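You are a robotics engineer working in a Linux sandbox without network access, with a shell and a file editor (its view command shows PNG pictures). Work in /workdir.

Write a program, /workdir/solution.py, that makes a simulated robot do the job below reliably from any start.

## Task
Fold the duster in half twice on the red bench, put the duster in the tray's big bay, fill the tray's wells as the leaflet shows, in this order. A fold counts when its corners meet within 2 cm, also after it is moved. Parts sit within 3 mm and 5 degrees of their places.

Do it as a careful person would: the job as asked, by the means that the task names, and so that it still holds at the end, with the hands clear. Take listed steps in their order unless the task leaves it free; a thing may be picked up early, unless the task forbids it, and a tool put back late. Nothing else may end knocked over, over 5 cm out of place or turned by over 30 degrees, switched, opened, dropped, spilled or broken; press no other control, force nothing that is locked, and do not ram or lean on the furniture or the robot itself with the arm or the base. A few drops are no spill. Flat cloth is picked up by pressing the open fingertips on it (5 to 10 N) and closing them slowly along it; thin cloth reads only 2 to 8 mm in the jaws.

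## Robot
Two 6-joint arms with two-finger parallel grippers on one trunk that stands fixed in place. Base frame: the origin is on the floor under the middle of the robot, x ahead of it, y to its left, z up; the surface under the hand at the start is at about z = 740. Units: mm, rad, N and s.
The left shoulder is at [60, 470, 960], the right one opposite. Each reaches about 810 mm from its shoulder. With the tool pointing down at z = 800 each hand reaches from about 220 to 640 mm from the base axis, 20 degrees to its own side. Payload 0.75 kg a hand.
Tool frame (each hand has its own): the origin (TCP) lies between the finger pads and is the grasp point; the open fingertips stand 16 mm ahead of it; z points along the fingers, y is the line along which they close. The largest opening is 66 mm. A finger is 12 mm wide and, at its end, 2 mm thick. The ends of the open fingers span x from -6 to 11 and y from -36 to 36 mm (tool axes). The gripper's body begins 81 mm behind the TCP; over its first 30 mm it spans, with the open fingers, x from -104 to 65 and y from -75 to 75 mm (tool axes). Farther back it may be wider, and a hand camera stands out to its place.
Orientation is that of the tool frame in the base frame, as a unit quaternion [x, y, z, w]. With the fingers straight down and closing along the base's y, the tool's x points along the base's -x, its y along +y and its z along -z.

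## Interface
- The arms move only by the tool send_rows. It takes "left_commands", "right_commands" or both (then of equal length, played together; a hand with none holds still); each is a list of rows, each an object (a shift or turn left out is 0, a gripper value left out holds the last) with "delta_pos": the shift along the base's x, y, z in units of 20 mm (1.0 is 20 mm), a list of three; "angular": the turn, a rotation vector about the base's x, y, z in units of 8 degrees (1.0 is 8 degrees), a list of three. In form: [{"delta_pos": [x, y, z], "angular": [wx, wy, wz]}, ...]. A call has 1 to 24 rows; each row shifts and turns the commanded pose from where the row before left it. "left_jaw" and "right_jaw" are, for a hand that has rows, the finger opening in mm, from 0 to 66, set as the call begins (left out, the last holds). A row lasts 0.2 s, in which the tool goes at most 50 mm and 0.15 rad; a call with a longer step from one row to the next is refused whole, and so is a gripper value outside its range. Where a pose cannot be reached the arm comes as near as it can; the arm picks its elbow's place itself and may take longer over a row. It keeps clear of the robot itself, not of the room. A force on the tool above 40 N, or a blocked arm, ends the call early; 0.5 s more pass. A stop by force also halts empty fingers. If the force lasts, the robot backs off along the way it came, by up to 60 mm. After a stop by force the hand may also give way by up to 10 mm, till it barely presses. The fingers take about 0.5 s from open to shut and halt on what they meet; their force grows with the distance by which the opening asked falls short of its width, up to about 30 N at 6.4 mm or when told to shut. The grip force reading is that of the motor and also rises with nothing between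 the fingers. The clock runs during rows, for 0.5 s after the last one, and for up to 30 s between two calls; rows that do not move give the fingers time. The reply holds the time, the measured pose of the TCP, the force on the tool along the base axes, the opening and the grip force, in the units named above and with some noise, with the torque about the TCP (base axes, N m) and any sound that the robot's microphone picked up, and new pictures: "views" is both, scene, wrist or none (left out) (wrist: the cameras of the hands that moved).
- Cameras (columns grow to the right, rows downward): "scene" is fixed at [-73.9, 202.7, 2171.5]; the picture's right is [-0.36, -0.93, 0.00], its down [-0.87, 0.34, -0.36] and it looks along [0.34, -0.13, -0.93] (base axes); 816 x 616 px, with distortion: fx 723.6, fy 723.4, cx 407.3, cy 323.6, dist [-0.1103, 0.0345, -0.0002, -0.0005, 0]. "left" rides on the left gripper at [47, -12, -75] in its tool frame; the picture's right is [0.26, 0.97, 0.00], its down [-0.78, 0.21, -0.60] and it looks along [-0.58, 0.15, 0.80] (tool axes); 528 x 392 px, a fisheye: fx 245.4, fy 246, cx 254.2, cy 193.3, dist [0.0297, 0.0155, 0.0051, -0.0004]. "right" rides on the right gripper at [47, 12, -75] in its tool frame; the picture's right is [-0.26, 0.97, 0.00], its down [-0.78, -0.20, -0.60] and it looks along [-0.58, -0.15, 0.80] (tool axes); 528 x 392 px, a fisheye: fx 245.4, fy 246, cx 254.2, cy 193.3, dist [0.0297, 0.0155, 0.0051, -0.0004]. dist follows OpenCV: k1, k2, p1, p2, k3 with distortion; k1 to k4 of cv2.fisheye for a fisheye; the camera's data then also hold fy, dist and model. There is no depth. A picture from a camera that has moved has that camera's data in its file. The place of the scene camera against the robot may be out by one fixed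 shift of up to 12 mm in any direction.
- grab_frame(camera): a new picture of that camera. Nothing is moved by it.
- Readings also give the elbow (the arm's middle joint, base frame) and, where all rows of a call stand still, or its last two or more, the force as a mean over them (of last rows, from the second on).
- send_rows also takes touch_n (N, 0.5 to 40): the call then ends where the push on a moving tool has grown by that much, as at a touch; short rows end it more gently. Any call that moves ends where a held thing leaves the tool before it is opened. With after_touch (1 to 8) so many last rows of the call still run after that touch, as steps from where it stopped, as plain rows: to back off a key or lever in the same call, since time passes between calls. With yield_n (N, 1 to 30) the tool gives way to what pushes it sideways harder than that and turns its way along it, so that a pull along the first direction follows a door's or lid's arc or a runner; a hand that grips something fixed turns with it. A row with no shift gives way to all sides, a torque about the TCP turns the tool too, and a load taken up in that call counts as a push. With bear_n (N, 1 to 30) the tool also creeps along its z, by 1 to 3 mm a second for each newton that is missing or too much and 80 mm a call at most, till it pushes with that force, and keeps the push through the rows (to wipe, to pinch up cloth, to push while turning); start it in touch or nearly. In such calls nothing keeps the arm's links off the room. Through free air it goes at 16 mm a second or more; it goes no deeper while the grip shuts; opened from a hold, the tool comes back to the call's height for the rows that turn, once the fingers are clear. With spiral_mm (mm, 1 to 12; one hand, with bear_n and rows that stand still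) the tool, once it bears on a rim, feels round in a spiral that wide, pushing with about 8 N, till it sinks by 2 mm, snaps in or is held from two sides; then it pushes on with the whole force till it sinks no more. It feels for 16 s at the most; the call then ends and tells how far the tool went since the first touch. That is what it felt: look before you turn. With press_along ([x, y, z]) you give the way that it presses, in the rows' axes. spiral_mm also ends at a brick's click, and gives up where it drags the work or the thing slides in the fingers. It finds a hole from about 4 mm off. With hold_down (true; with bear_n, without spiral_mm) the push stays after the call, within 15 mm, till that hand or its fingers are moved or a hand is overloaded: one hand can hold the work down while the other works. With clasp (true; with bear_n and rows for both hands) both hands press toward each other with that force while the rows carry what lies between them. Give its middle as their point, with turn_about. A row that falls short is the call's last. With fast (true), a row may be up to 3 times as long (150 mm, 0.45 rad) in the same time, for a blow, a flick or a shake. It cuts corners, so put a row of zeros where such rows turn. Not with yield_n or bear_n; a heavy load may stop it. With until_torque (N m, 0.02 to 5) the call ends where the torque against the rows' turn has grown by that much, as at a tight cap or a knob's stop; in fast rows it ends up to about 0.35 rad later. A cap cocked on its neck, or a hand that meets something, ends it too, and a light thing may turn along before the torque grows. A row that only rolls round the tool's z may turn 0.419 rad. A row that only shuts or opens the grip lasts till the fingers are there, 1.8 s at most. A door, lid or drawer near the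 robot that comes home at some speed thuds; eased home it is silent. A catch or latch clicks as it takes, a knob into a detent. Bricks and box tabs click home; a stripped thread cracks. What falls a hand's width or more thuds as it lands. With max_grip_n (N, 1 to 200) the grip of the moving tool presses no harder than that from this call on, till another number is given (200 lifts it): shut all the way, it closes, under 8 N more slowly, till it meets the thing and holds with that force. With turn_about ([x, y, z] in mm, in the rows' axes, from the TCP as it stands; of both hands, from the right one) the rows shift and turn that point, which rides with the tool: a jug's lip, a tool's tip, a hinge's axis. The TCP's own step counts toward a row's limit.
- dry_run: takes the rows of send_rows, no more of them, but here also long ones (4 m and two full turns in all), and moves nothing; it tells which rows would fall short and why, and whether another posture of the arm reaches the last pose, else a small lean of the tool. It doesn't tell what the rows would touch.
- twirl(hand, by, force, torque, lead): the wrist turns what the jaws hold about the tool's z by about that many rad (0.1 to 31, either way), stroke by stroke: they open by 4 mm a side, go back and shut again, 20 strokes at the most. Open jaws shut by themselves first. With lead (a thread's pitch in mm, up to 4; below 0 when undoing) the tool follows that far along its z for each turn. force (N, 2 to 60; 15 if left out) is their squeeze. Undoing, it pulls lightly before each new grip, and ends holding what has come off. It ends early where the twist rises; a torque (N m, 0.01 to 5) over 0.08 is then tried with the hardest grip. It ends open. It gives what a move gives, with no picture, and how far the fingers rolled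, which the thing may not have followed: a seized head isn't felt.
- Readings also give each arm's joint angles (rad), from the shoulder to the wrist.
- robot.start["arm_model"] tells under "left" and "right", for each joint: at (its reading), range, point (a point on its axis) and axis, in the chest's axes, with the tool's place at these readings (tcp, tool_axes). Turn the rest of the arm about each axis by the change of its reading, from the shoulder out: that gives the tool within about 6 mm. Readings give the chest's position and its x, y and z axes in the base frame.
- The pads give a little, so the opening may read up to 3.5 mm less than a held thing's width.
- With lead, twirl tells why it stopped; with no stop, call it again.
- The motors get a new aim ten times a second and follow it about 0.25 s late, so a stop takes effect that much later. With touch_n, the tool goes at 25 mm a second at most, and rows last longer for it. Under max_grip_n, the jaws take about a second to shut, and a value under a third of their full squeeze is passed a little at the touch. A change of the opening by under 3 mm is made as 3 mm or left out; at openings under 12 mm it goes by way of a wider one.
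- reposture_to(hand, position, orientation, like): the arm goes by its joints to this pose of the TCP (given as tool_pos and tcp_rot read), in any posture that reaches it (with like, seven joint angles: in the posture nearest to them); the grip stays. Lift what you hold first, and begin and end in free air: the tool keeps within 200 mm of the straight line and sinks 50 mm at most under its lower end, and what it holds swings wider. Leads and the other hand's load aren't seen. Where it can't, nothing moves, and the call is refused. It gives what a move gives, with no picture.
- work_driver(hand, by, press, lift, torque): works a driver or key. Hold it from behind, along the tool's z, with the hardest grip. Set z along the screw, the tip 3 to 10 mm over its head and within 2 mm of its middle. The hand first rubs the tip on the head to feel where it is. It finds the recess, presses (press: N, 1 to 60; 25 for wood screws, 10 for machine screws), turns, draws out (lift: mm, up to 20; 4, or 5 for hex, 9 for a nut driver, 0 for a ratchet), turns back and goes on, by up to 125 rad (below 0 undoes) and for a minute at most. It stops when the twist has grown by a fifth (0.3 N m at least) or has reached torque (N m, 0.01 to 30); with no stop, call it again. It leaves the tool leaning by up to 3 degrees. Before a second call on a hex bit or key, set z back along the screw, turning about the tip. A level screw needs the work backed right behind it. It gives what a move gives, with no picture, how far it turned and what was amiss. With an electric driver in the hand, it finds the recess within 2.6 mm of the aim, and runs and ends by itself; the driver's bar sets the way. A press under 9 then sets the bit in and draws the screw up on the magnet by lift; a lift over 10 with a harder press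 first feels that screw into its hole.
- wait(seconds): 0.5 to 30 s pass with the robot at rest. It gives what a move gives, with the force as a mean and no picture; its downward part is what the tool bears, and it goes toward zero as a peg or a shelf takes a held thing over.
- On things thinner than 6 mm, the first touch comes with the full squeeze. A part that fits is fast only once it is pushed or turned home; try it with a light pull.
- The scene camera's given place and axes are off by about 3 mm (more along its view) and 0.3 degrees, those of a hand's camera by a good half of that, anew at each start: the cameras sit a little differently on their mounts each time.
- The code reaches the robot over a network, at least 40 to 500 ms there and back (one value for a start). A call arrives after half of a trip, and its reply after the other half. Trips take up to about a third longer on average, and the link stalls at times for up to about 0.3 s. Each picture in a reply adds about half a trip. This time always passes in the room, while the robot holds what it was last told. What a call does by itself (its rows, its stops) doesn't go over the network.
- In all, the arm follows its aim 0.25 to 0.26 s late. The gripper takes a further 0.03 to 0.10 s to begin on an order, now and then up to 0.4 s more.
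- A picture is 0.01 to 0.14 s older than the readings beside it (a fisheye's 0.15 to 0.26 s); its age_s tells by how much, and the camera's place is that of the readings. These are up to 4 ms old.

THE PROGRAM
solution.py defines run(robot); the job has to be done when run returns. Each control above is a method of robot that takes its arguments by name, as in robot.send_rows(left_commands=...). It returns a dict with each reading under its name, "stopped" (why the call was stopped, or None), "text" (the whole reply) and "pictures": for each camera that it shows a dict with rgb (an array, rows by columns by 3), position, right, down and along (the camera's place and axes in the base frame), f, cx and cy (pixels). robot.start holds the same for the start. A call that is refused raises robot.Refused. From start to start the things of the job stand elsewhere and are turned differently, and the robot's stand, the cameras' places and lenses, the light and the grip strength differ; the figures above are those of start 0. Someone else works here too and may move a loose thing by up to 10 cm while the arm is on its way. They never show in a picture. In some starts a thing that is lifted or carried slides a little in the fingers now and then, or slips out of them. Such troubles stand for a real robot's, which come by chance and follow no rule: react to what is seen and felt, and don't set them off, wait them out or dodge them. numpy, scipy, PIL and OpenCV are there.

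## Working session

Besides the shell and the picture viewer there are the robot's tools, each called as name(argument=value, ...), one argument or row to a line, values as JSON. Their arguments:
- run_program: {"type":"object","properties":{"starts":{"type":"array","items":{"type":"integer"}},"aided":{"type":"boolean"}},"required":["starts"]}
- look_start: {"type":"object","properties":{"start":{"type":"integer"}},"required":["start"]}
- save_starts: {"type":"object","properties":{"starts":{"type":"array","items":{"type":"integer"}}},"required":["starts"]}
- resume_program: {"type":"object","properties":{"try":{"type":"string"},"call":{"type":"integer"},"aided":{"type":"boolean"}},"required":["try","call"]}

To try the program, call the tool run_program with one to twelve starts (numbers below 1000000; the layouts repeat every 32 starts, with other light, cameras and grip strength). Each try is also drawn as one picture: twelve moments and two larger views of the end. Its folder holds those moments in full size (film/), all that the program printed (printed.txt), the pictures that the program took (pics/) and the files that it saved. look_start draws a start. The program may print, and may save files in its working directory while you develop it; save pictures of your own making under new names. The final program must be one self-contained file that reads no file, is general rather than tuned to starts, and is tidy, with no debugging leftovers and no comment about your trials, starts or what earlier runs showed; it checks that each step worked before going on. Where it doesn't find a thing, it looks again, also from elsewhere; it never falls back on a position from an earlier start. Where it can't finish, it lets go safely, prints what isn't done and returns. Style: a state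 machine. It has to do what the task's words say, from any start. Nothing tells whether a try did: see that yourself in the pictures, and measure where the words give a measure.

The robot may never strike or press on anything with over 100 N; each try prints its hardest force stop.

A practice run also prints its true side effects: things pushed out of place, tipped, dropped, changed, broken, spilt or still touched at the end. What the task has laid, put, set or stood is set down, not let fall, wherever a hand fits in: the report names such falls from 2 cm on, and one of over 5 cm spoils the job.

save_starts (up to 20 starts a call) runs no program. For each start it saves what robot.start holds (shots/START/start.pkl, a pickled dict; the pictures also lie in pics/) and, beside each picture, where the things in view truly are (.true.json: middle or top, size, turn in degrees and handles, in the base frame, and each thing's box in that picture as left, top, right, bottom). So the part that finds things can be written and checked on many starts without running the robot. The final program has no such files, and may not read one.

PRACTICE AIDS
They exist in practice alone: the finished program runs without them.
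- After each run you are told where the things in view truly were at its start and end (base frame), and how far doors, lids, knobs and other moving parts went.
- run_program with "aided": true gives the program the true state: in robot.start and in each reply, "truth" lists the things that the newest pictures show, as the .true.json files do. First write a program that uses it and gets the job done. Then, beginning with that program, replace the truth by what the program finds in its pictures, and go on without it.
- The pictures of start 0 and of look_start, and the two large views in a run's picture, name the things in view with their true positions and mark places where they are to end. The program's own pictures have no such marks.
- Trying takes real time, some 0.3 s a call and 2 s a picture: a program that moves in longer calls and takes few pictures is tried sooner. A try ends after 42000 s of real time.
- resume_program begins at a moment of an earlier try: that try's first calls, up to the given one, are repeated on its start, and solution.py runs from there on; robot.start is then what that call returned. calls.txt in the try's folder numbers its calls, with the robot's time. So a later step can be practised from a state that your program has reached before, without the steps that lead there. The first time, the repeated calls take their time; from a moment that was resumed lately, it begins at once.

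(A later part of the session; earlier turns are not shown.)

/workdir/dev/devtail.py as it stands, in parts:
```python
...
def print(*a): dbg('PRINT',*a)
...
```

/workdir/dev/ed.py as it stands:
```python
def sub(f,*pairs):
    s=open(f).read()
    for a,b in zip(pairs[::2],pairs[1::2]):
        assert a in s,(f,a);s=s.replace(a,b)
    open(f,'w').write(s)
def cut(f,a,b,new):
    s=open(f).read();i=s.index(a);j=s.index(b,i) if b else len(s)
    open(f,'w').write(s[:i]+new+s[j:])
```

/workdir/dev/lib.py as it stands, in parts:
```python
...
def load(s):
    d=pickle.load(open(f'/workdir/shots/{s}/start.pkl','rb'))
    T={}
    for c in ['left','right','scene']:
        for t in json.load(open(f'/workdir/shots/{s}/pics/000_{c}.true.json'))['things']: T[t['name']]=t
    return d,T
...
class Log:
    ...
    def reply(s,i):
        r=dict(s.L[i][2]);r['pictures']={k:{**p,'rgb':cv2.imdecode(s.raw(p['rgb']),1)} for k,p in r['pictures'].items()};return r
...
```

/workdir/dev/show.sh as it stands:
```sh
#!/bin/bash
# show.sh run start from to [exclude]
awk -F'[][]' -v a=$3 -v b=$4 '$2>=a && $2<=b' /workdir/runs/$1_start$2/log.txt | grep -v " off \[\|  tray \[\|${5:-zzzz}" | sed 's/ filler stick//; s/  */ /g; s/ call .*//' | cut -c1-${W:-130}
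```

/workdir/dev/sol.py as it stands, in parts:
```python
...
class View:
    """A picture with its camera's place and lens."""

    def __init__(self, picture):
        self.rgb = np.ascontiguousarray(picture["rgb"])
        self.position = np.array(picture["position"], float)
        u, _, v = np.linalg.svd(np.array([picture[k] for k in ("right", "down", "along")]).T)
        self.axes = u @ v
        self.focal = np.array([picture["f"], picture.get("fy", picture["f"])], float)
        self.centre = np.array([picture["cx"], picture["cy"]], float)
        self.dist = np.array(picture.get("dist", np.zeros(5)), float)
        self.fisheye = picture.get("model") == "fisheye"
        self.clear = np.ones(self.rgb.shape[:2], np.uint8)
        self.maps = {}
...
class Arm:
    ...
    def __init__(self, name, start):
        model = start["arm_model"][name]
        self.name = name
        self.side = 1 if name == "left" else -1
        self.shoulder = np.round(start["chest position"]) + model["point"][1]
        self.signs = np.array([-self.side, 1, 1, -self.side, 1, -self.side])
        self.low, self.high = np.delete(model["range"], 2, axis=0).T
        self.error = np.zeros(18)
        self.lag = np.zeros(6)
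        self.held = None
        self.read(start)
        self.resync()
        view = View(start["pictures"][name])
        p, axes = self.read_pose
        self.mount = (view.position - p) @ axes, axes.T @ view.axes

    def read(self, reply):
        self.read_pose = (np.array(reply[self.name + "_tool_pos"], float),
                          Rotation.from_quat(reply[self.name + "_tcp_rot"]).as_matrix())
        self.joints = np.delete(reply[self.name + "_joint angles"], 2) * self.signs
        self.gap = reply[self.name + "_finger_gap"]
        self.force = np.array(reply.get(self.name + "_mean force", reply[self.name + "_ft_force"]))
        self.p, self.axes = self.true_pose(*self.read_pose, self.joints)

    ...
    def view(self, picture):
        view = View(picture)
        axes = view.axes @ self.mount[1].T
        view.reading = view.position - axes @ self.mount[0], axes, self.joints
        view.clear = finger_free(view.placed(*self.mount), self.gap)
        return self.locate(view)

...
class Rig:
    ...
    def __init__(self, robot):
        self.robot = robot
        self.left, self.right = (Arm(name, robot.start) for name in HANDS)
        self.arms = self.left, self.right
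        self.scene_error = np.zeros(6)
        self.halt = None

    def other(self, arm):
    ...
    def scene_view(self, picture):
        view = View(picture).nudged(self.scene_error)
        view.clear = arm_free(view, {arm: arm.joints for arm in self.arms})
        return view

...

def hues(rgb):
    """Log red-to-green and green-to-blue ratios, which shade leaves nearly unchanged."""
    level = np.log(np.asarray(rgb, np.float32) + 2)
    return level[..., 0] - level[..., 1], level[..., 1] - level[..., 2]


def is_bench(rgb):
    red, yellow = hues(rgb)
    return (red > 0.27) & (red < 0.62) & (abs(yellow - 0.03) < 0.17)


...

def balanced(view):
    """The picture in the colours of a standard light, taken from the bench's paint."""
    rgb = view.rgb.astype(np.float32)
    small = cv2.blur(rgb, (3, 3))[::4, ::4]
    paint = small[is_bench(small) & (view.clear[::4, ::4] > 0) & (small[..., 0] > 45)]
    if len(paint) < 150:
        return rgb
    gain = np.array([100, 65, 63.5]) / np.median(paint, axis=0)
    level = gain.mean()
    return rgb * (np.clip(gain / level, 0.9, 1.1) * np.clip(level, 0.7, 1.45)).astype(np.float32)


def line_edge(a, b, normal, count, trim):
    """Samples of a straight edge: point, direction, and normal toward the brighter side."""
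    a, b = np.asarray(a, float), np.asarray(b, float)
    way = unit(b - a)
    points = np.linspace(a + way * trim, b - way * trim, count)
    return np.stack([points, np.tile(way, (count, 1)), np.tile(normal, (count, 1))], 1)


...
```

```bash
cd /workdir/dev; sed -n '/^class Arm/,/def read/p' src/20_arm.py; cat > e2.py <<'E'
from ed import *
sub('src/10_geom.py','''    """A picture with its camera's place and lens."""

    def __init__(self, picture):
        self.rgb = np.ascontiguousarray(picture["rgb"])
''','''    """A picture with its camera's place and lens, and the gain that undoes its colour cast."""

    def __init__(self, picture, gain=1.0):
        self.rgb, self.gain = np.ascontiguousarray(picture["rgb"]), gain
''')
sub('src/20_arm.py','view = View(picture)\n','view = View(picture, self.gain)\n','View(picture).nudged','View(picture, self.scene_gain).nudged',
'        self.scene_error = np.zeros(6)\n','        self.scene_error = np.zeros(6)\n        self.scene_gain = camera_gain(robot.start["pictures"]["scene"])\n',
'        self.read(start)\n','        self.gain = camera_gain(start["pictures"][name])\n        self.read(start)\n')
cut('src/30_world.py','def balanced(','def line_edge','''def camera_gain(picture):
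    """The gain that gives the bench, the only large red thing in the picture, its standard colour."""
    small = cv2.blur(np.float32(picture["rgb"]), (5, 5))[::4, ::4].reshape(-1, 3)
    small = small[small.sum(1) > 0.3 * np.percentile(small.sum(1), 75)]
    red, yellow = hues(small)
    redness = red - 1.4 * yellow
    return PAINT / np.median(small[abs(redness - np.percentile(redness, 94)) < 0.1], axis=0)


def balanced(view):
    """The picture in the colours of a standard light, taken from the bench's paint."""
    rgb = np.float32(view.rgb * view.gain)
    small = cv2.blur(rgb, (3, 3))[::4, ::4]
    paint = small[is_bench(small) & (view.clear[::4, ::4] > 0) & (small[..., 0] > 45)]
    if len(paint) < 150:
        return rgb
    gain = PAINT / np.median(paint, axis=0)
    level = gain.mean()
    return rgb * np.float32(np.clip(gain / level, 0.9, 1.1) * np.clip(level, 0.7, 1.45))


''')
sub('src/30_world.py','def hues(rgb):','''PAINT = np.array([100, 65, 63.5])       # the bench's colour in a standard light


def hues(rgb):''')
E
python3 e2.py; head -12 src/30_world.py; ./build.sh; cat > t11.py <<'E'
from lib import *
import sol,glob,os
R=[]
S=[(d[-12:],Log(*d.split('/')[-1].split('_start')).reply(0)) for d in sorted(glob.glob('/workdir/runs/05[345]_start*'))]+[(s,load(s)[0]) for s in os.listdir('/workdir/shots') if os.path.exists(f'/workdir/shots/{s}/pics/000_left.true.json')]
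for n,d in S:
    for c,p in d['pictures'].items():
        g=sol.camera_gain(p);r,y=sol.hues(sol.PAINT/g);b=sol.is_bench(cv2.blur(sol.balanced(sol.View(p,g)),(3,3))).mean();R.append((r,y,100/g[0],b))
        if abs(r-.42)>.09 or abs(y-.03)>.1 or b<.12 or not 70<100/g[0]<135: print(n,c,np.array(R[-1]))
print(len(R),np.mean(R,0),np.std(R,0))
E
python3 t11.py; W=150 ./show.sh 055 104 170 215 "press\|go \|pinched" | head -30; W=150 ./show.sh 055 103 609 640 "press"
```

```text
class Arm:
    """Kinematics of one arm, its readings, and the error between read and true poses.

    The error holds six joint offsets, a shift and turn of the shoulder, and a shift and
    turn of the camera on its mount (mm and degrees).
    """

    def __init__(self, name, start):
        model = start["arm_model"][name]
        self.name = name
        self.side = 1 if name == "left" else -1
        self.shoulder = np.round(start["chest position"]) + model["point"][1]
        self.signs = np.array([-self.side, 1, 1, -self.side, 1, -self.side])
        self.low, self.high = np.delete(model["range"], 2, axis=0).T
        self.error = np.zeros(18)
        self.lag = np.zeros(6)
        self.held = None
        self.read(start)
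        self.resync()
        view = View(start["pictures"][name])
        p, axes = self.read_pose
        self.mount = (view.position - p) @ axes, axes.T @ view.axes

    def read(self, reply):
# ---------------------------------------------------------------- colours and edges

PAINT = np.array([100, 65, 63.5])       # the bench's colour in a standard light


def hues(rgb):
    """Log red-to-green and green-to-blue ratios, which shade leaves nearly unchanged."""
    level = np.log(np.asarray(rgb, np.float32) + 2)
    return level[..., 0] - level[..., 1], level[..., 1] - level[..., 2]


def is_bench(rgb):
/053_start10 left [ 0.42  0.03 66.    0.13]
/053_start12 left [ 0.46  0.06 66.12  0.14]
/053_start22 left [ 0.39  0.04 84.92  0.1 ]
s/053_start3 left [ 0.46  0.09 81.44  0.11]
s/053_start9 left [ 0.41  0.   88.    0.08]
/054_start69 left [ 0.47  0.02 70.44  0.1 ]
/054_start71 left [ 0.49  0.03 76.68  0.11]
/054_start75 scene [ 0.43  0.   68.52  0.16]
/054_start75 left [ 0.43  0.02 82.36  0.11]
/054_start81 scene [ 0.55  0.16 94.56  0.17]
/054_start81 left [ 0.43  0.13 65.2   0.06]
/054_start82 left [  0.59   0.08 115.64   0.42]
/054_start84 left [ 0.43 -0.   71.48  0.11]
/054_start87 left [ 0.44  0.01 87.6   0.1 ]
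055_start100 left [ 0.43  0.04 76.28  0.1 ]
055_start101 right [ 0.09 -0.18 94.98  0.22]
055_start101 left [ 0.45  0.02 88.76  0.09]
055_start105 left [ 0.47  0.05 81.    0.08]
055_start107 left [ 0.48  0.07 71.24  0.1 ]
055_start109 left [ 0.46  0.07 85.64  0.11]
055_start110 left [ 0.4  -0.03 67.84  0.1 ]
055_start111 left [ 0.45  0.06 73.92  0.11]
3 left [ 0.46  0.09 81.44  0.11]
23 left [ 0.43  0.05 78.28  0.1 ]
21 left [ 0.42  0.   72.88  0.11]
9 left [ 0.41  0.   88.    0.08]
11 left [ 0.47  0.08 82.6   0.1 ]
22 left [ 0.39  0.04 84.92  0.1 ]
20 left [ 0.45  0.02 78.44  0.12]
10 left [ 0.42  0.03 66.    0.13]
18 left [ 0.41  0.05 86.48  0.1 ]
12 left [ 0.46  0.06 66.12  0.14]
16 right [ 0.62  0.17 97.52  0.33]
28 left [ 0.42  0.01 75.56  0.11]
204 [ 0.43  0.03 94.42  0.27] [ 0.04  0.04 13.47  0.09]
[174] see 0.77 [289.1 321.8] [(327, -111, 88), (634, -93, 96), (654, 149, 34), (409, 175, 100)]
[174] frame [[370.0, 141.0], [330.0, -112.0], [633.0, -95.0], [654.0, 169.0]]
[174] TRUTH [[651, 156, 753], [629, -97, 755], [328, -114, 741], [411, 174, 741]] 0.76 [] 
[174] STATE clear_lane cream
[178] find cream 0.83 0.90 [670.6 168.7 740. ] 0 94
[181] find cream 0.92 0.84 [670.3 169. 740. ] 0 96
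[186] grasp cream left 16.90 18.00 [-2.2 0.5 -7.3] 6.27 40.00
[187] held
[187] carry 4 [14, 14, 14, 14, 14, 14, 14, 14, 14, 14, 14, 14, 14, 14, 14]
[189] explained 130.36 130.36
[189] held [ 0.2 -0.1 -1.4] [ 0.1 -0.1 -0.5]
[189] set down [25.3 0.2 31.2] [ -0.3 -140.4 -0.7] [674.7 460. 740. ]
[192] down [0.5 0.6 1. ] [-6.6 0.1 4.4]
[193] down [1.3 0.3 1. ] [-6.7 -0.1 6.2]
[194] down [3.1 0.4 0.8] [-7. -0.3 7.9]
[197] find cream 0.80 0.72 [679.3 460.9 740. ] 0 160
[197] STATE read_duster None
[202] see 0.77 [289.3 322.2] [(328, -111, 88), (633, -94, 91), (654, 151, 35), (411, 175, 102)]
[202] frame [[373.0, 143.0], [329.0, -112.0], [634.0, -95.0], [655.0, 169.0]]
[202] TRUTH [[651, 156, 753], [629, -97, 755], [328, -114, 741], [411, 174, 741]] 0.76 [] 
[202] STATE spread None
[202] take side [(np.float64(2.9662594921300327), np.float64(48.40159394626113)), (np.float64(inf), np.float64(2.34209517136469))] [array([406.8, 137.
[205] PRINT spread: the duster's edge is not where it should be
[211] STATE read_duster None
[609] REC {"tag": "X", "C": [[327.0, 151.0, 751.0], [349.0, 171.0, 741.0], [344.0, 162.0, 741.0], [330.0, 143.0, 741.0]], "F": [[345.4, 171.9, 742.0],
[618] scoop [('r', -153, 14, array([-0.5, 0.3, 0.4]), array([-6., -8., 9.]), '')]
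[622] squeeze [2.2]
[623] scooped [2.2] [array([426.5, 10. , 755.7])]
[624] REC {"tag": "Xs", "C": [[319.0, 143.0, 748.0], [344.0, 172.0, 741.0], [340.0, 162.0, 741.0], [327.0, 143.0, 741.0]], "v": 1, "g": 2.2}
[630] STATE check_bay None
[635] see 0.19 [135.8 194.2] [(569, -502, 125), (607, -494, 97), (526, -304, 113), (469, -337, 40)]
[635] frame [[469.0, -342.0], [496.0, -450.0], [616.0, -532.0], [603.0, -311.0]]
[635] TRUTH [[472, -336, 755], [531, -303, 755], [567, -303, 755], [576, -314, 768]] 0.17 [68. 36. 48. 19.] 
[635] bay -9.48
[639] REC {"tag": "near", "C": [[472.0, -336.0, 755.0], [531.0, -303.0, 755.0], [567.0, -303.0, 755.0], [576.0, -314.0, 768.0]], "F": [[469.0, -341.7,
[640] PRINT Not done: the duster is not folded and in the big bay; the beeswax tin is not in its well; the soap bottle is not in its well; the oil bot
```

```bash
cd /workdir/dev; sed -i 's/np.percentile(redness, 94)/np.percentile(redness, 96.5)/' src/30_world.py; for a in "103 345 500" "108 480 640" "110 400 540"; do W=125 ./show.sh 055 $a "press\|go \|STATE\|frame\|UNFOLD\|close look\|see \|take side" | sed 's/array//g; s/PRINT shake_out: the//; s/, /,/g' | head -34; echo; done
```

```text
[356] TRUTH [[551,26,747],[553,26,746],[569,36,742],[543,-46,775]] 0.15 [ 2. 21. 19.] 
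[356] first grip right [500. -11.5 742. ]
[363] pinched [2.9] [([497.9,-11.9,753. ])]
[363]  duster could not be lifted
[370] TRUTH [[549,45,744],[552,32,747],[578,27,744],[524,-41,758]] 0.15 [14. 34. 27.] 
[370] first grip right [429.3 -22.8 742. ]
[377] pinched [3.5] [([427.1,-23. ,751.8])]
[383] TRUTH [[655,-32,844],[658,-29,837],[672,-4,834],[690,-56,876]] 0.09 [ 8. 34. 53. 29. 57. 69.] 
[383]  duster trails no corner
[395] TRUTH [[564,41,744],[558,40,741],[566,72,741],[620,20,749]] 0.10 [ 7. 31. 60. 33. 66.] 
[395] first grip left [520.7 76.7 742. ]
[402] pinched [3.6] [([519.2,78.6,752.6])]
[408] TRUTH [[633,104,815],[631,101,807],[616,130,812],[674,117,836]] 0.09 [ 9. 31. 48. 33. 54. 64.] 
[408] nearest corner [677.8 93.4 742. ] 62.43
[408]  right hand can't get at the duster's corner
[420] TRUTH [[536,15,743],[529,25,740],[569,34,752],[572,-55,741]] 0.13 [13. 39. 43.] 
[420] first grip right [466.4 -12.1 742. ]
[427] pinched [2.5] [([462.9,-15.8,751.7])]
[433] TRUTH [[626,-53,748],[633,-57,741],[646,-36,741],[678,-78,775]] 0.11 [11. 27. 64. 25. 60. 63.] 
[433] nearest corner [610.7 -65.5 742. ] 68.58
[433]  left hand can't get at the duster's corner
[445] TRUTH [[464,24,746],[458,42,741],[456,70,752],[544,87,742]] 0.11 [20. 47. 30.] 
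[445] first grip left [506.3 93.4 742. ]
[452] pinched [1.7] [([503.2,94.9,751.9])]
[458] TRUTH [[482,106,746],[496,143,746],[546,100,813],[600,139,845]] 0.18 [40.] 
[458] nearest corner [482.5 105. 742. ] 113.53
[458]  right hand can't get at the duster's corner
[470] TRUTH [[366,28,746],[363,27,745],[455,29,766],[497,67,773]] 0.17 [ 3. 57.] 
[470] first grip right [382.6 29.5 742. ]
[477] pinched [5.5] [([381.9,29.3,752.9])]
[484] drawn further 22.52 True
[486] TRUTH [[453,-26,745],[590,-46,916],[479,29,745],[320,-33,741]] 0.40 [61.] 
[486] nearest corner [320.5 -32.1 742. ] 85.08
[494] pinched [1.7] [([338.9,-31.5,750.8])]

[481] TRUTH [[551,160,743],[589,-129,742],[559,-101,761],[550,165,741]] 0.26 [ 5. 45.] 
[481] first grip right [639. -52.6 742. ]
[488] pinched [2.3] [([636.7,-51.6,749.6])]
[494] TRUTH [[457,91,747],[599,-70,808],[581,-88,805],[443,1,742]] 0.21 [26.] 
[494] nearest corner [441. -66.9 742. ] 73.40
[494]  left hand can't get at the duster's corner
[506] TRUTH [[339,98,748],[503,-53,743],[470,-66,748],[365,27,741]] 0.25 [36.] 
[506] first grip right [347. 80.1 742. ]
[513] pinched [1.7] [([348.6,77.5,751.4])]
[520] drawn further 31.50 True
[522] TRUTH [[603,-24,924],[527,61,741],[313,-83,750],[430,-53,758]] 0.36 [] 
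[522] nearest corner [311.6 -81.1 742. ] 70.88
[529] pinched [1.7] [([334.4,-82.6,752. ])]
[540] TRUTH [[601,-138,741],[379,20,741],[535,237,813],[455,50,748]] 0.41 [] 
[540] nearest corner [376.7 18.6 742. ] 95.19
[547] pinched [0.6] [([394.1,22.6,752.9])]
[547] spans 248.77 257.69
[548]  right hand does not hold the duster
[560] TRUTH [[405,85,742],[347,-29,741],[556,19,765],[338,27,772]] 0.18 [65.] 
[560] first grip right [372.9 70.1 742. ]
[567] pinched [3.6] [([370.6,69.2,751.7])]
[573] TRUTH [[505,22,750],[517,-67,843],[676,-95,758],[565,-49,860]] 0.14 [54.] 
[573] nearest corner [508.1 24.9 742. ] 86.89
[573]  left hand can't get at the duster's corner
[585] TRUTH [[380,103,746],[416,22,741],[380,-99,744],[490,48,768]] 0.19 [] 
[585] first grip left [402.8 100.1 742. ]
[592] pinched [1.7] [([401.2,102.7,753.3])]
[599] drawn further 3.41 True
[601] TRUTH [[580,104,901],[433,60,746],[303,12,747],[448,21,753]] 0.29 [42.] 
[601] nearest corner [303.3 17.3 742. ] 68.01
[608] pinched [1.9] [([320.8,14. ,748.8])]
[618] TRUTH [[543,268,780],[514,-2,748],[535,-133,798],[559,6,758]] 0.34 [47.] 
[618] nearest corner [421.8 -24.4 742. ] 126.38
[625] pinched [1.7] [([445.4,-8. ,753.6])]

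[403] TRUTH [[456,-338,749],[463,-334,749],[450,-338,758],[445,-357,766]] 0.24 [ 8. 11. 28. 16. 34. 21.] 
[403] first grip right [ 464.4 -365.9 742. ]
[410] pinched [2.9] [([ 464.4,-364.2,766.3])]
[416] TRUTH [[431,52,759],[431,44,754],[571,-32,874],[568,-42,895]] 0.27 [ 9. 23.] 
[416] nearest corner [370.7 -73.5 742. ] 91.56
[423] pinched [2.7] [([386.5,-62.5,749.1])]
[433] TRUTH [[478,170,742],[475,174,741],[595,-91,753],[573,-97,762]] 0.23 [ 5. 25.] 
[433] nearest corner [463.9 176.1 742. ] 83.24
[433]  right hand can't get at the duster's corner
[443] TRUTH [[478,170,742],[475,174,741],[597,-89,750],[576,-96,760]] 0.26 [ 5. 24.] 
[443] first grip right [535.4 -53.5 742. ]
[450] pinched [2.7] [([533.8,-53. ,750.4])]
[456] TRUTH [[350,-8,741],[352,66,753],[597,-78,742],[597,-76,773]] 0.23 [31.] 
[456] nearest corner [352.1 -4.9 742. ] 97.55
[465] pinched [1.5] [([366.9,3.5,751.8])]
[465]  hands have no room to hold the duster there
[474] TRUTH [[489,175,741],[442,134,742],[371,-58,743],[404,-94,761]] 0.31 [62. 52.] 
[474] first grip right [417. 13.3 742. ]
[481] pinched [3.4] [([418.3,13.8,756.1])]
[487] TRUTH [[498,-84,741],[479,25,741],[539,-64,844],[556,-58,796]] 0.18 [51.] 
[487] nearest corner [464.9 -34.7 742. ] 113.40
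[487]  left hand can't get at the duster's corner
[499] TRUTH [[363,-55,747],[330,45,741],[483,-19,744],[454,12,741]] 0.27 [43.] 
[499] first grip right [334.8 79.1 742. ]
[506] pinched [2.7] [([333.3,79.2,754. ])]
[512] TRUTH [[429,-7,759],[585,-67,890],[407,-154,743],[310,-7,741]] 0.33 [] 
[512] nearest corner [302.8 3.4 742. ] 76.35
[520] pinched [2.1] [([322.2,6.5,751.5])]
[530] TRUTH [[374,22,747],[529,-129,741],[350,31,744],[536,227,796]] 0.45 [26.] 
[530] nearest corner [350.6 34.3 742. ] 95.10
[537] pinched [2.7] [([369.7,33.4,753. ])]
[537] spans 244.95 254.26
```

```bash
cd /workdir/dev; ls; wc -l src/*.py; cat build.sh; cat ed.py
```

```text
a1.py
a2.py
build.sh
cal.py
cl.py
common.py
cs.py
devtail.py
e1.py
e2.py
ed.py
exp1.py
exp10.py
exp11.py
exp12.py
exp13.py
exp14.py
exp15.py
exp16.py
exp17.py
exp18.py
exp19.py
exp2.py
exp20.py
exp21.py
exp22.py
exp23.py
exp24.py
exp25.py
exp26.py
exp27.py
exp28.py
exp29.py
exp3.py
exp30.py
exp31.py
exp32.py
exp4.py
exp5.py
exp6.py
exp7.py
exp8.py
exp9.py
fake.py
fing.py
fit.py
fit2.py
fit3.py
g.npy
h1.py
j1.py
kin.py
lane.py
lf.py
lg.py
lib.py
lint.py
m1.py
mkcal.py
p1.py
p2.py
p3.py
p4.py
p5.py
p6.py
p7.py
p8.py
p9.py
poses.pkl
q1.py
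q2.py
q3.py
q4.py
q5.py
q6.py
q7.py
r1.py
r10.py
r11.py
r12.py
r13.py
r14.py
r2.py
r3.py
r4.py
r5.py
r8.py
r9.py
show.sh
sol.py
src
src_v1
src_v2
src_v3
src_v4
src_v5
src_v6
src_v7
src_v8
st.py
t1.py
t10.py
t11.py
t2.py
t3.py
t4.py
t5.py
t6.py
t7.py
t8.py
t9.py
v1.py
v10.py
v11.py
v12.py
v2.py
v3.py
v4.py
v5.py
v6.py
v7.py
v8.py
v9.py
    48 src/00_head.py
   143 src/10_geom.py
   267 src/20_arm.py
    58 src/25_mask.py
   136 src/27_room.py
   251 src/30_world.py
   104 src/35_survey.py
   197 src/40_cloth.py
   251 src/43_pinch.py
   237 src/45_fold.py
   313 src/50_shapes.py
   344 src/55_parts.py
   293 src/60_job.py
  2642 total
#!/bin/bash
# build.sh [experiment.py]  -> dev build ; build.sh final -> clean build
cd /workdir/dev
python3 - "$@" <<'P'
import sys,glob,re
src='\n\n'.join(open(f).read().rstrip('\n')+'\n' for f in sorted(glob.glob('src/*.py')))
open('sol.py','w').write(src+'\ndef dbg(*a):\n    if VERBOSE: print(*a)\nVERBOSE=False\ndef keep(*a): pass\n')
if sys.argv[1:]==['final']:
    src=''.join(l for l in src.splitlines(True) if not re.match(r'\s*(dbg|keep)\(',l))
    open('../solution.py','w').write(src)
elif sys.argv[1:]:
    open('../solution.py','w').write(src+open('devtail.py').read()+''.join(open(f).read() for f in sys.argv[1:])+'\nrun=_wrap(run)\n')
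P
def sub(f,*pairs):
    s=open(f).read()
    for a,b in zip(pairs[::2],pairs[1::2]):
        assert a in s,(f,a);s=s.replace(a,b)
    open(f,'w').write(s)
def cut(f,a,b,new):
    s=open(f).read();i=s.index(a);j=s.index(b,i) if b else len(s)
    open(f,'w').write(s[:i]+new+s[j:])
```

```bash
cd /workdir/dev; cat src/45_fold.py
```

```text
# ---------------------------------------------------------------- spreading the duster

def lay_flat(hold):
    front, length = hold.site.front, DUSTER - 24
    end = hold.site.hem + length - 10
    hold.lift(DUSTER, max(front + 60, 360), hold.site.lane)
    hold.draw_on(length + 15, hold.site.lane, (front + 90, 150), (end - 60, 90), (end, 12))
    release(hold.rig, hold.rig.arms)


def take_side(rig, site, outline, attempt):
    """Pinch one ply at both ends of a straight side; None if the duster has none within reach.

    A side that is too short is stretched a little, which draws its pleats out.
    """
    frame, plans = outline.frame(), []
    blunt = norm(outline.points - frame[:, None]).min(1)
    for i in (0, 1, 3) if outline.area > 0.55 * DUSTER ** 2 else (0,):
        ends = frame[[i, i - 3]]
        across, short = np.cross(unit(ends[0] - ends[1]), UP), DUSTER - 6 - norm(ends[0] - ends[1])
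        fault = abs(short) / 25 + blunt[[i, i - 3]].max() / 20
        if fault > 3 or not outline.covers(np.linspace(*ends, 12)[1:-1] + across * 30).all():
            continue
        left, right = sorted(ends, key=lambda point: -point[1])
        edges = {arm: Edge(point + across * 34, unit(right - left) * arm.side)
                 for arm, point in zip(rig.arms, (left, right))}
        cost, poses = plan_edges(site, edges, 20, 0.5)
        plans.append((cost / 2 + fault - abs(across[0]) * (-1) ** attempt / 2, short, edges, poses))
    _, short, edges, poses = min(plans, key=lambda plan: plan[0], default=[None] * 4)
    if not poses or outline.area < 0.42 * DUSTER ** 2:
        return None
    dbg("take side", [plan[:2] for plan in plans], [edge.point for edge in edges.values()])
    poses = find_edges(rig, site, edges, poses)
    pinch(rig, poses, EDGE_GAP)
    check_holding(poses)
    hold = Hold(rig, site)
    hold.span += np.clip(short, 0, 25) - sum(EDGE_GAP / 2 * abs(arm.axes[:, 1] @ edge.inward)
                                             for arm, edge in edges.items())
    return hold


def edge_spots(outline):
    """Places just inside the outline, a hand's width from a corner: (fault, point, inward)."""
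    spots = []
    for corner, sign in itertools.product(outline.corners(), (1, -1)):
        run = outline.stretch(corner.index + sign * 75 - 15, corner.index + sign * 75 + 15)
        point, way = run.mean(0), unit(run[-1] - run[0])
        inward = np.cross(UP, way) * (1 if outline.covers(point + np.cross(UP, way) * 8)[0] else -1)
        bend = abs(unit(point - corner.point) @ inward) + (75 - norm(point - corner.point)) / 30
        spots.append((bend + abs(corner.angle - 85 * DEG), point + inward * 12, inward))
    return spots


def pinch_nearest_corner(rig, site, arm, middle):
    """Have a hand pinch the corner of the duster that lies nearest to the robot."""
    travel(rig, {arm: arm.gazing(middle + [-10, arm.side * 150, 210], middle, below=5 * DEG)},
           jaws={arm: OPEN})
    outline = Outline([rig.look(arm), rig.overview()], site)
    short = max(site.front + 45, 300) - outline.points[:, 0].min()
    if short > 0:
        holder = rig.other(arm)
        pose = holder.eased(tip_of(holder) + np.array([0.6, 0, 0.9]) * (short + 15), yaw_of(holder.axes),
                            most=80 * DEG, tip=TIP)
        rig.move({holder: [pose or holder.aim]}, speed=80, rest=2)
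        dbg("drawn further", short, pose is not None)
        outline = Outline([rig.look(arm), rig.overview()], site)
    keep("outline", outline)
    corner = min(filter(outline.is_free, outline.corners(150 * DEG)),
                 key=lambda corner: corner.point[0], default=None)
    if corner is None:
        raise Trouble("the duster trails no corner")
    dbg("nearest corner", corner.point, corner.angle / DEG)
    return pinch_corner(rig, site, arm, corner, CORNER_GAP)


def pinch_heap(rig, site, outline, attempt):
    """Pinch a heaped duster beside one of its corners; a tight bundle, whose sides are creases,
    at the corner that it has trailed. Gives the arm that did it."""
    spots = sorted(edge_spots(outline), key=lambda spot: spot[0] + (spot[1][1] - site.lane) / 400)
    spots = spots[attempt % 3:] + spots + [(0, outline.middle, along(0))]
    if outline.box()[1] < 0.8 * DUSTER and attempt % 4:
        spots = [(0, corner.point + corner.inward * 18, corner.inward)
                 for corner in sorted(outline.corners(), key=lambda corner: corner.point @ [3, -1, 0])] + spots
    for _, point, inward in spots:
        for arm in sorted(rig.arms, key=lambda arm: arm.side * (site.lane + 40 - point[1])):
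            for _, pose in pinch_poses(arm, site, point, heading(inward), 40):
                dbg("first grip", arm.name, point)
                hover(rig, site, {arm: pose})
                pinch(rig, {arm: pose}, 40)
                check_holding([arm])
                return arm
    raise Trouble("the duster lies out of reach")


def shake_out(rig, site, outline, attempt):
    """Take a heaped duster by two neighbouring corners.

    Hung from a point beside one corner, it trails the opposite corner. Stretched between these
    two it falls in a lopsided fold that bares a third corner, next to the second.
    """
    front, y = site.front, site.lane
    first = pinch_heap(rig, site, outline, attempt)
    second, yaw, start = rig.other(first), yaw_of(first.axes), (outline.middle + tip_of(first)) / 2
    lane = first.side * 30 + y * 0.7
    route = [first.eased(np.array([x, y, BENCH_Z + height]), yaw, most=80 * DEG, tip=TIP) for x, y, height in (
        (min(start[0], 480), start[1], 240), (front + 60, lane, 420), (front - 50, lane, 420),
        (front - 25, lane, 230), (front + 120, lane, 170),
        (max(front, 270) + 315, lane + first.side * 40, 140))]
    if not all(route) or not rig.move({first: route}, speed=110):
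        raise Trouble("the duster could not be lifted")
    check_holding([first])
    twists = {second: pinch_nearest_corner(rig, site, second, np.array([front + 130, lane, CLOTH_Z]))}
    hold = Hold(rig, site, min(norm(tip_of(first) - tip_of(second)) + 25, 350),
                {first: yaw, second: -second.side * np.pi / 2})
    hold.lift(245, max(front + 60, 360), y + 15)
    hold.draw_on(245, y + 15, (front + 90, 80), (max(front + 50, 330) + 203, 50))
    release(rig, [first])
    twists[first] = pinch_nearest_corner(rig, site, first, np.array([front + 110, y, CLOTH_Z]))
    yaws = {arm: twists[arm] - arm.side * np.pi / 4 for arm in rig.arms}
    gathered = sum(CORNER_GAP * (CORNER_DEPTH / np.sqrt(2) + abs(np.cos(yaw)) / 2) for yaw in yaws.values())
    dbg("spans", DUSTER - 10 - gathered, norm(hold.line()))
    return Hold(rig, site, min(DUSTER - 10 - gathered, norm(hold.line()) + 15), yaws)


# ---------------------------------------------------------------- folding the duster

HEM_MARGIN, END_MARGIN = 36.0, 34.0     # from a corner to the hand that holds it
STAGGER = 4.0           # of the first fold's plies, against what the second fold makes them slide
WIPE_GAP = 24.0
WIPE_LINES = (115, 27)  # from the near edge
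LET_GO_HEIGHT = 11.0
WIPE_HEIGHT = 1.0


def hem_poses(rig, site, points, inward, gap, bite, facings):
    """Poses that shut across a hem at these points (arm -> point), the cameras facing given ways."""
    ridge = heading(inward) + np.pi / 2
    _, poses = best_pair({arm: pinch_poses(arm, site, point + inward * (bite - gap / 2), ridge, gap,
                                           facing(facings[arm], 8)) for arm, point in points.items()}, gap)
    return find_edges(rig, site, {arm: Edge(point, inward) for arm, point in points.items()}, poses)


def drop_hem(hold):
    """Open the jaws a little above the cloth, which lets what they had gathered unfold."""
    hold.rig.grip(dict.fromkeys(hold.last, 50), rows=5)
    hold.rig.move({arm: [aloft(arm, shifted(pose, UP * 40), 0)] for arm, pose in hold.last.items()}, speed=60)


def fold_once(rig, site, corners):
    """Hang the spread duster from its near hem, draw its lower half onto the bench and lay the
    held hem over the trailing one."""
    (_, way, ahead), length, y = edge_axes(corners), DUSTER - HEM_BITE, site.strip_y
    points = {arm: corner.point - way * arm.side * HEM_MARGIN for arm, corner in corners.items()}
    keep("rec", "before", dict(margin=HEM_MARGIN))
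    pinch(rig, hem_poses(rig, site, points, ahead, HEM_GAP, HEM_BITE, {arm: -way * arm.side for arm in points}),
          HEM_GAP)
    check_holding(rig.arms)
    hold = Hold(rig, site, DUSTER - 2 * HEM_MARGIN - 5)
    hold.lift(length, max(site.front + 60, hold.middle()[0]), y)
    hold.draw_on(length, y, (site.front + 90, 150), (site.hem + length - 40, 100))
    hold.go(*(hold.at(site.hem + ahead, y, height) for ahead, height in ((165, 112), (105, 98), (65, 60))),
            speed=80, rest=2)
    ends = {arm: CloseLook(rig.look(arm), site, np.array([site.hem, y + arm.side * DUSTER / 2, CLOTH_Z]),
                           np.array([along(0), along(-arm.side * np.pi / 2)])) for arm in rig.arms}
    keep("rec", "over", dict(ends=np.array([e.point for e in ends.values()]), blunt=np.array([min(e.blunt, 99) for e in ends.values()])))
    middle, way, ahead = edge_axes(ends)
    if not are_sharp(ends) or abs(2 * norm(ends[rig.left].point - middle) - DUSTER + 6) > 20:
        hold.go(hold.at(site.hem + length - 40, y, 90), hold.at(site.hem + length, y, 12))
        release(rig, rig.arms)
        raise Trouble("the duster's trailing hem did not lie flat")
    for _ in range(2):
        hold.go(hold.at(*(middle + ahead * (HEM_BITE - 4) + way * STAGGER)[:2], 30, heading(ahead)), speed=60, rest=2)
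    drop_hem(hold)
    keep("rec", "laid", dict(h=30, x=[rig.look(a) and 0 for a in rig.arms]))


def fold_again(rig, site, corners):
    """Lift the once folded duster's right end, draw its left end into the reach of both hands
    and lay the one on the other."""
    (_, way, ahead), corner = edge_axes(corners), corners[rig.right].point
    points = {rig.left: corner + ahead * END_MARGIN, rig.right: corner + ahead * (DUSTER / 2 - 14)}
    keep("rec", "strip", dict(margin=END_MARGIN))
    scoop(rig, hem_poses(rig, site, points, way, SCOOP_GAP, SCOOP_BITE, dict.fromkeys(points, ahead)), way)
    check_holding(rig.arms)
    hold = Hold(rig, site, norm(points[rig.left] - points[rig.right]) - 2)

    def over(tail, short, height):
        spot = tail + ahead * (END_MARGIN + hold.span / 2) - way * short
        return hold.at(*spot[:2], height, heading(way))

    tail = corner + way * 142
    hold.go(*(over(tail, *step) for step in ((130, 80), (183, 160), (145, 135), (105, 100), (68, 60))),
            speed=80, rest=2)
    seen = CloseLook(rig.look(rig.left), site, tail, np.array([ahead, -way]))
    keep("rec", "over", dict(ends=seen.point, blunt=np.array([seen.blunt]), x=rig.look(rig.right) and 0, gaps=[a.gap for a in rig.arms]))
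    beyond = over(seen.point, -15, LET_GO_HEIGHT)
    for rise in (15, 0):
        hold.go(both_shifted(beyond, UP * rise - way * (SCOOP_BITE + 15)), speed=60, rest=2)
    keep("rec", "down2", dict(tips=np.array([tip_of(a) for a in rig.arms]), x=[rig.look(a) and 0 for a in rig.arms]))
    rig.grip(dict.fromkeys(rig.arms, 18), rows=4)
    rig.move({arm: [pose, aloft(arm, shifted(pose, UP * 50), 0)] for arm, pose in beyond.items()}, speed=50)
    keep("rec", "laid", dict(h=LET_GO_HEIGHT, x=[rig.look(a) and 0 for a in rig.arms]))


def smooth(rig, site, end, way):
    """Stroke the twice folded duster flat, this way toward a point of its open end, while the
    right hand holds its crease down."""
    arm, holder = rig.arms
    stroke, back = way * 88, heading(-way)
    _, poses = best_pair({
        arm: [(cost, pose) for cost, pose in pinch_poses(arm, site, end - way * 68, back, WIPE_GAP,
                                                         facing(way, 3, -28 * DEG))
              if room(shifted(pose, stroke), WIPE_GAP, site.blocks()) > 5],
        holder: pinch_poses(holder, site, end - way * 139, back, 14, facing(-way, 3, -21 * DEG))}, WIPE_GAP)
    if not poses:
        raise Trouble("the hands have no room to smooth the duster")
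    travel(rig, {arm: shifted(poses[arm], UP * 45 + way * 40), holder: shifted(poses[holder], UP * 30)},
           jaws={arm: WIPE_GAP, holder: 14})
    press(rig, {holder: shifted(poses[holder], UP * 2)})
    rig.move({arm: [shifted(poses[arm], UP * 24)]})
    rig.move({arm: [shifted(poses[arm], step) for step in (UP * WIPE_HEIGHT, stroke + UP * WIPE_HEIGHT, stroke + UP * 55)]}, speed=50)
    dbg("   smoothed", [(round(yaw_of(p[1]) / DEG), round(norm(tilt_of(p[1])) / DEG)) for p in poses.values()])
    rig.move({holder: [shifted(poses[holder], UP * 50)]}, speed=80)


def stow(rig, site, corner):
    """Draw the folded duster over the tray's rim into the big bay, by its closed corner."""
    arm, way = rig.right, along(site.tray[2] - np.pi / 4)
    yaw = heading(-way) + pinch_corner(rig, site, arm, corner, PACKET_GAP, backward=0)
    end = site.on_tray(*BIG_BAY[:2], TRAY_FLOOR_Z) + way * 82
    route = [arm.eased(end - way * back + UP * height, yaw, tip=TIP)
             for back, height in ((280, 55), (200, 62), (120, 62), (50, 45), (0, 14))
             if back < max((end - tip_of(arm)) @ way, 60)]
    if not all(route) or not rig.move({arm: route}, speed=60):
        raise Trouble("the duster could not be drawn into the tray")
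    check_holding([arm])
    release(rig, [arm])
```

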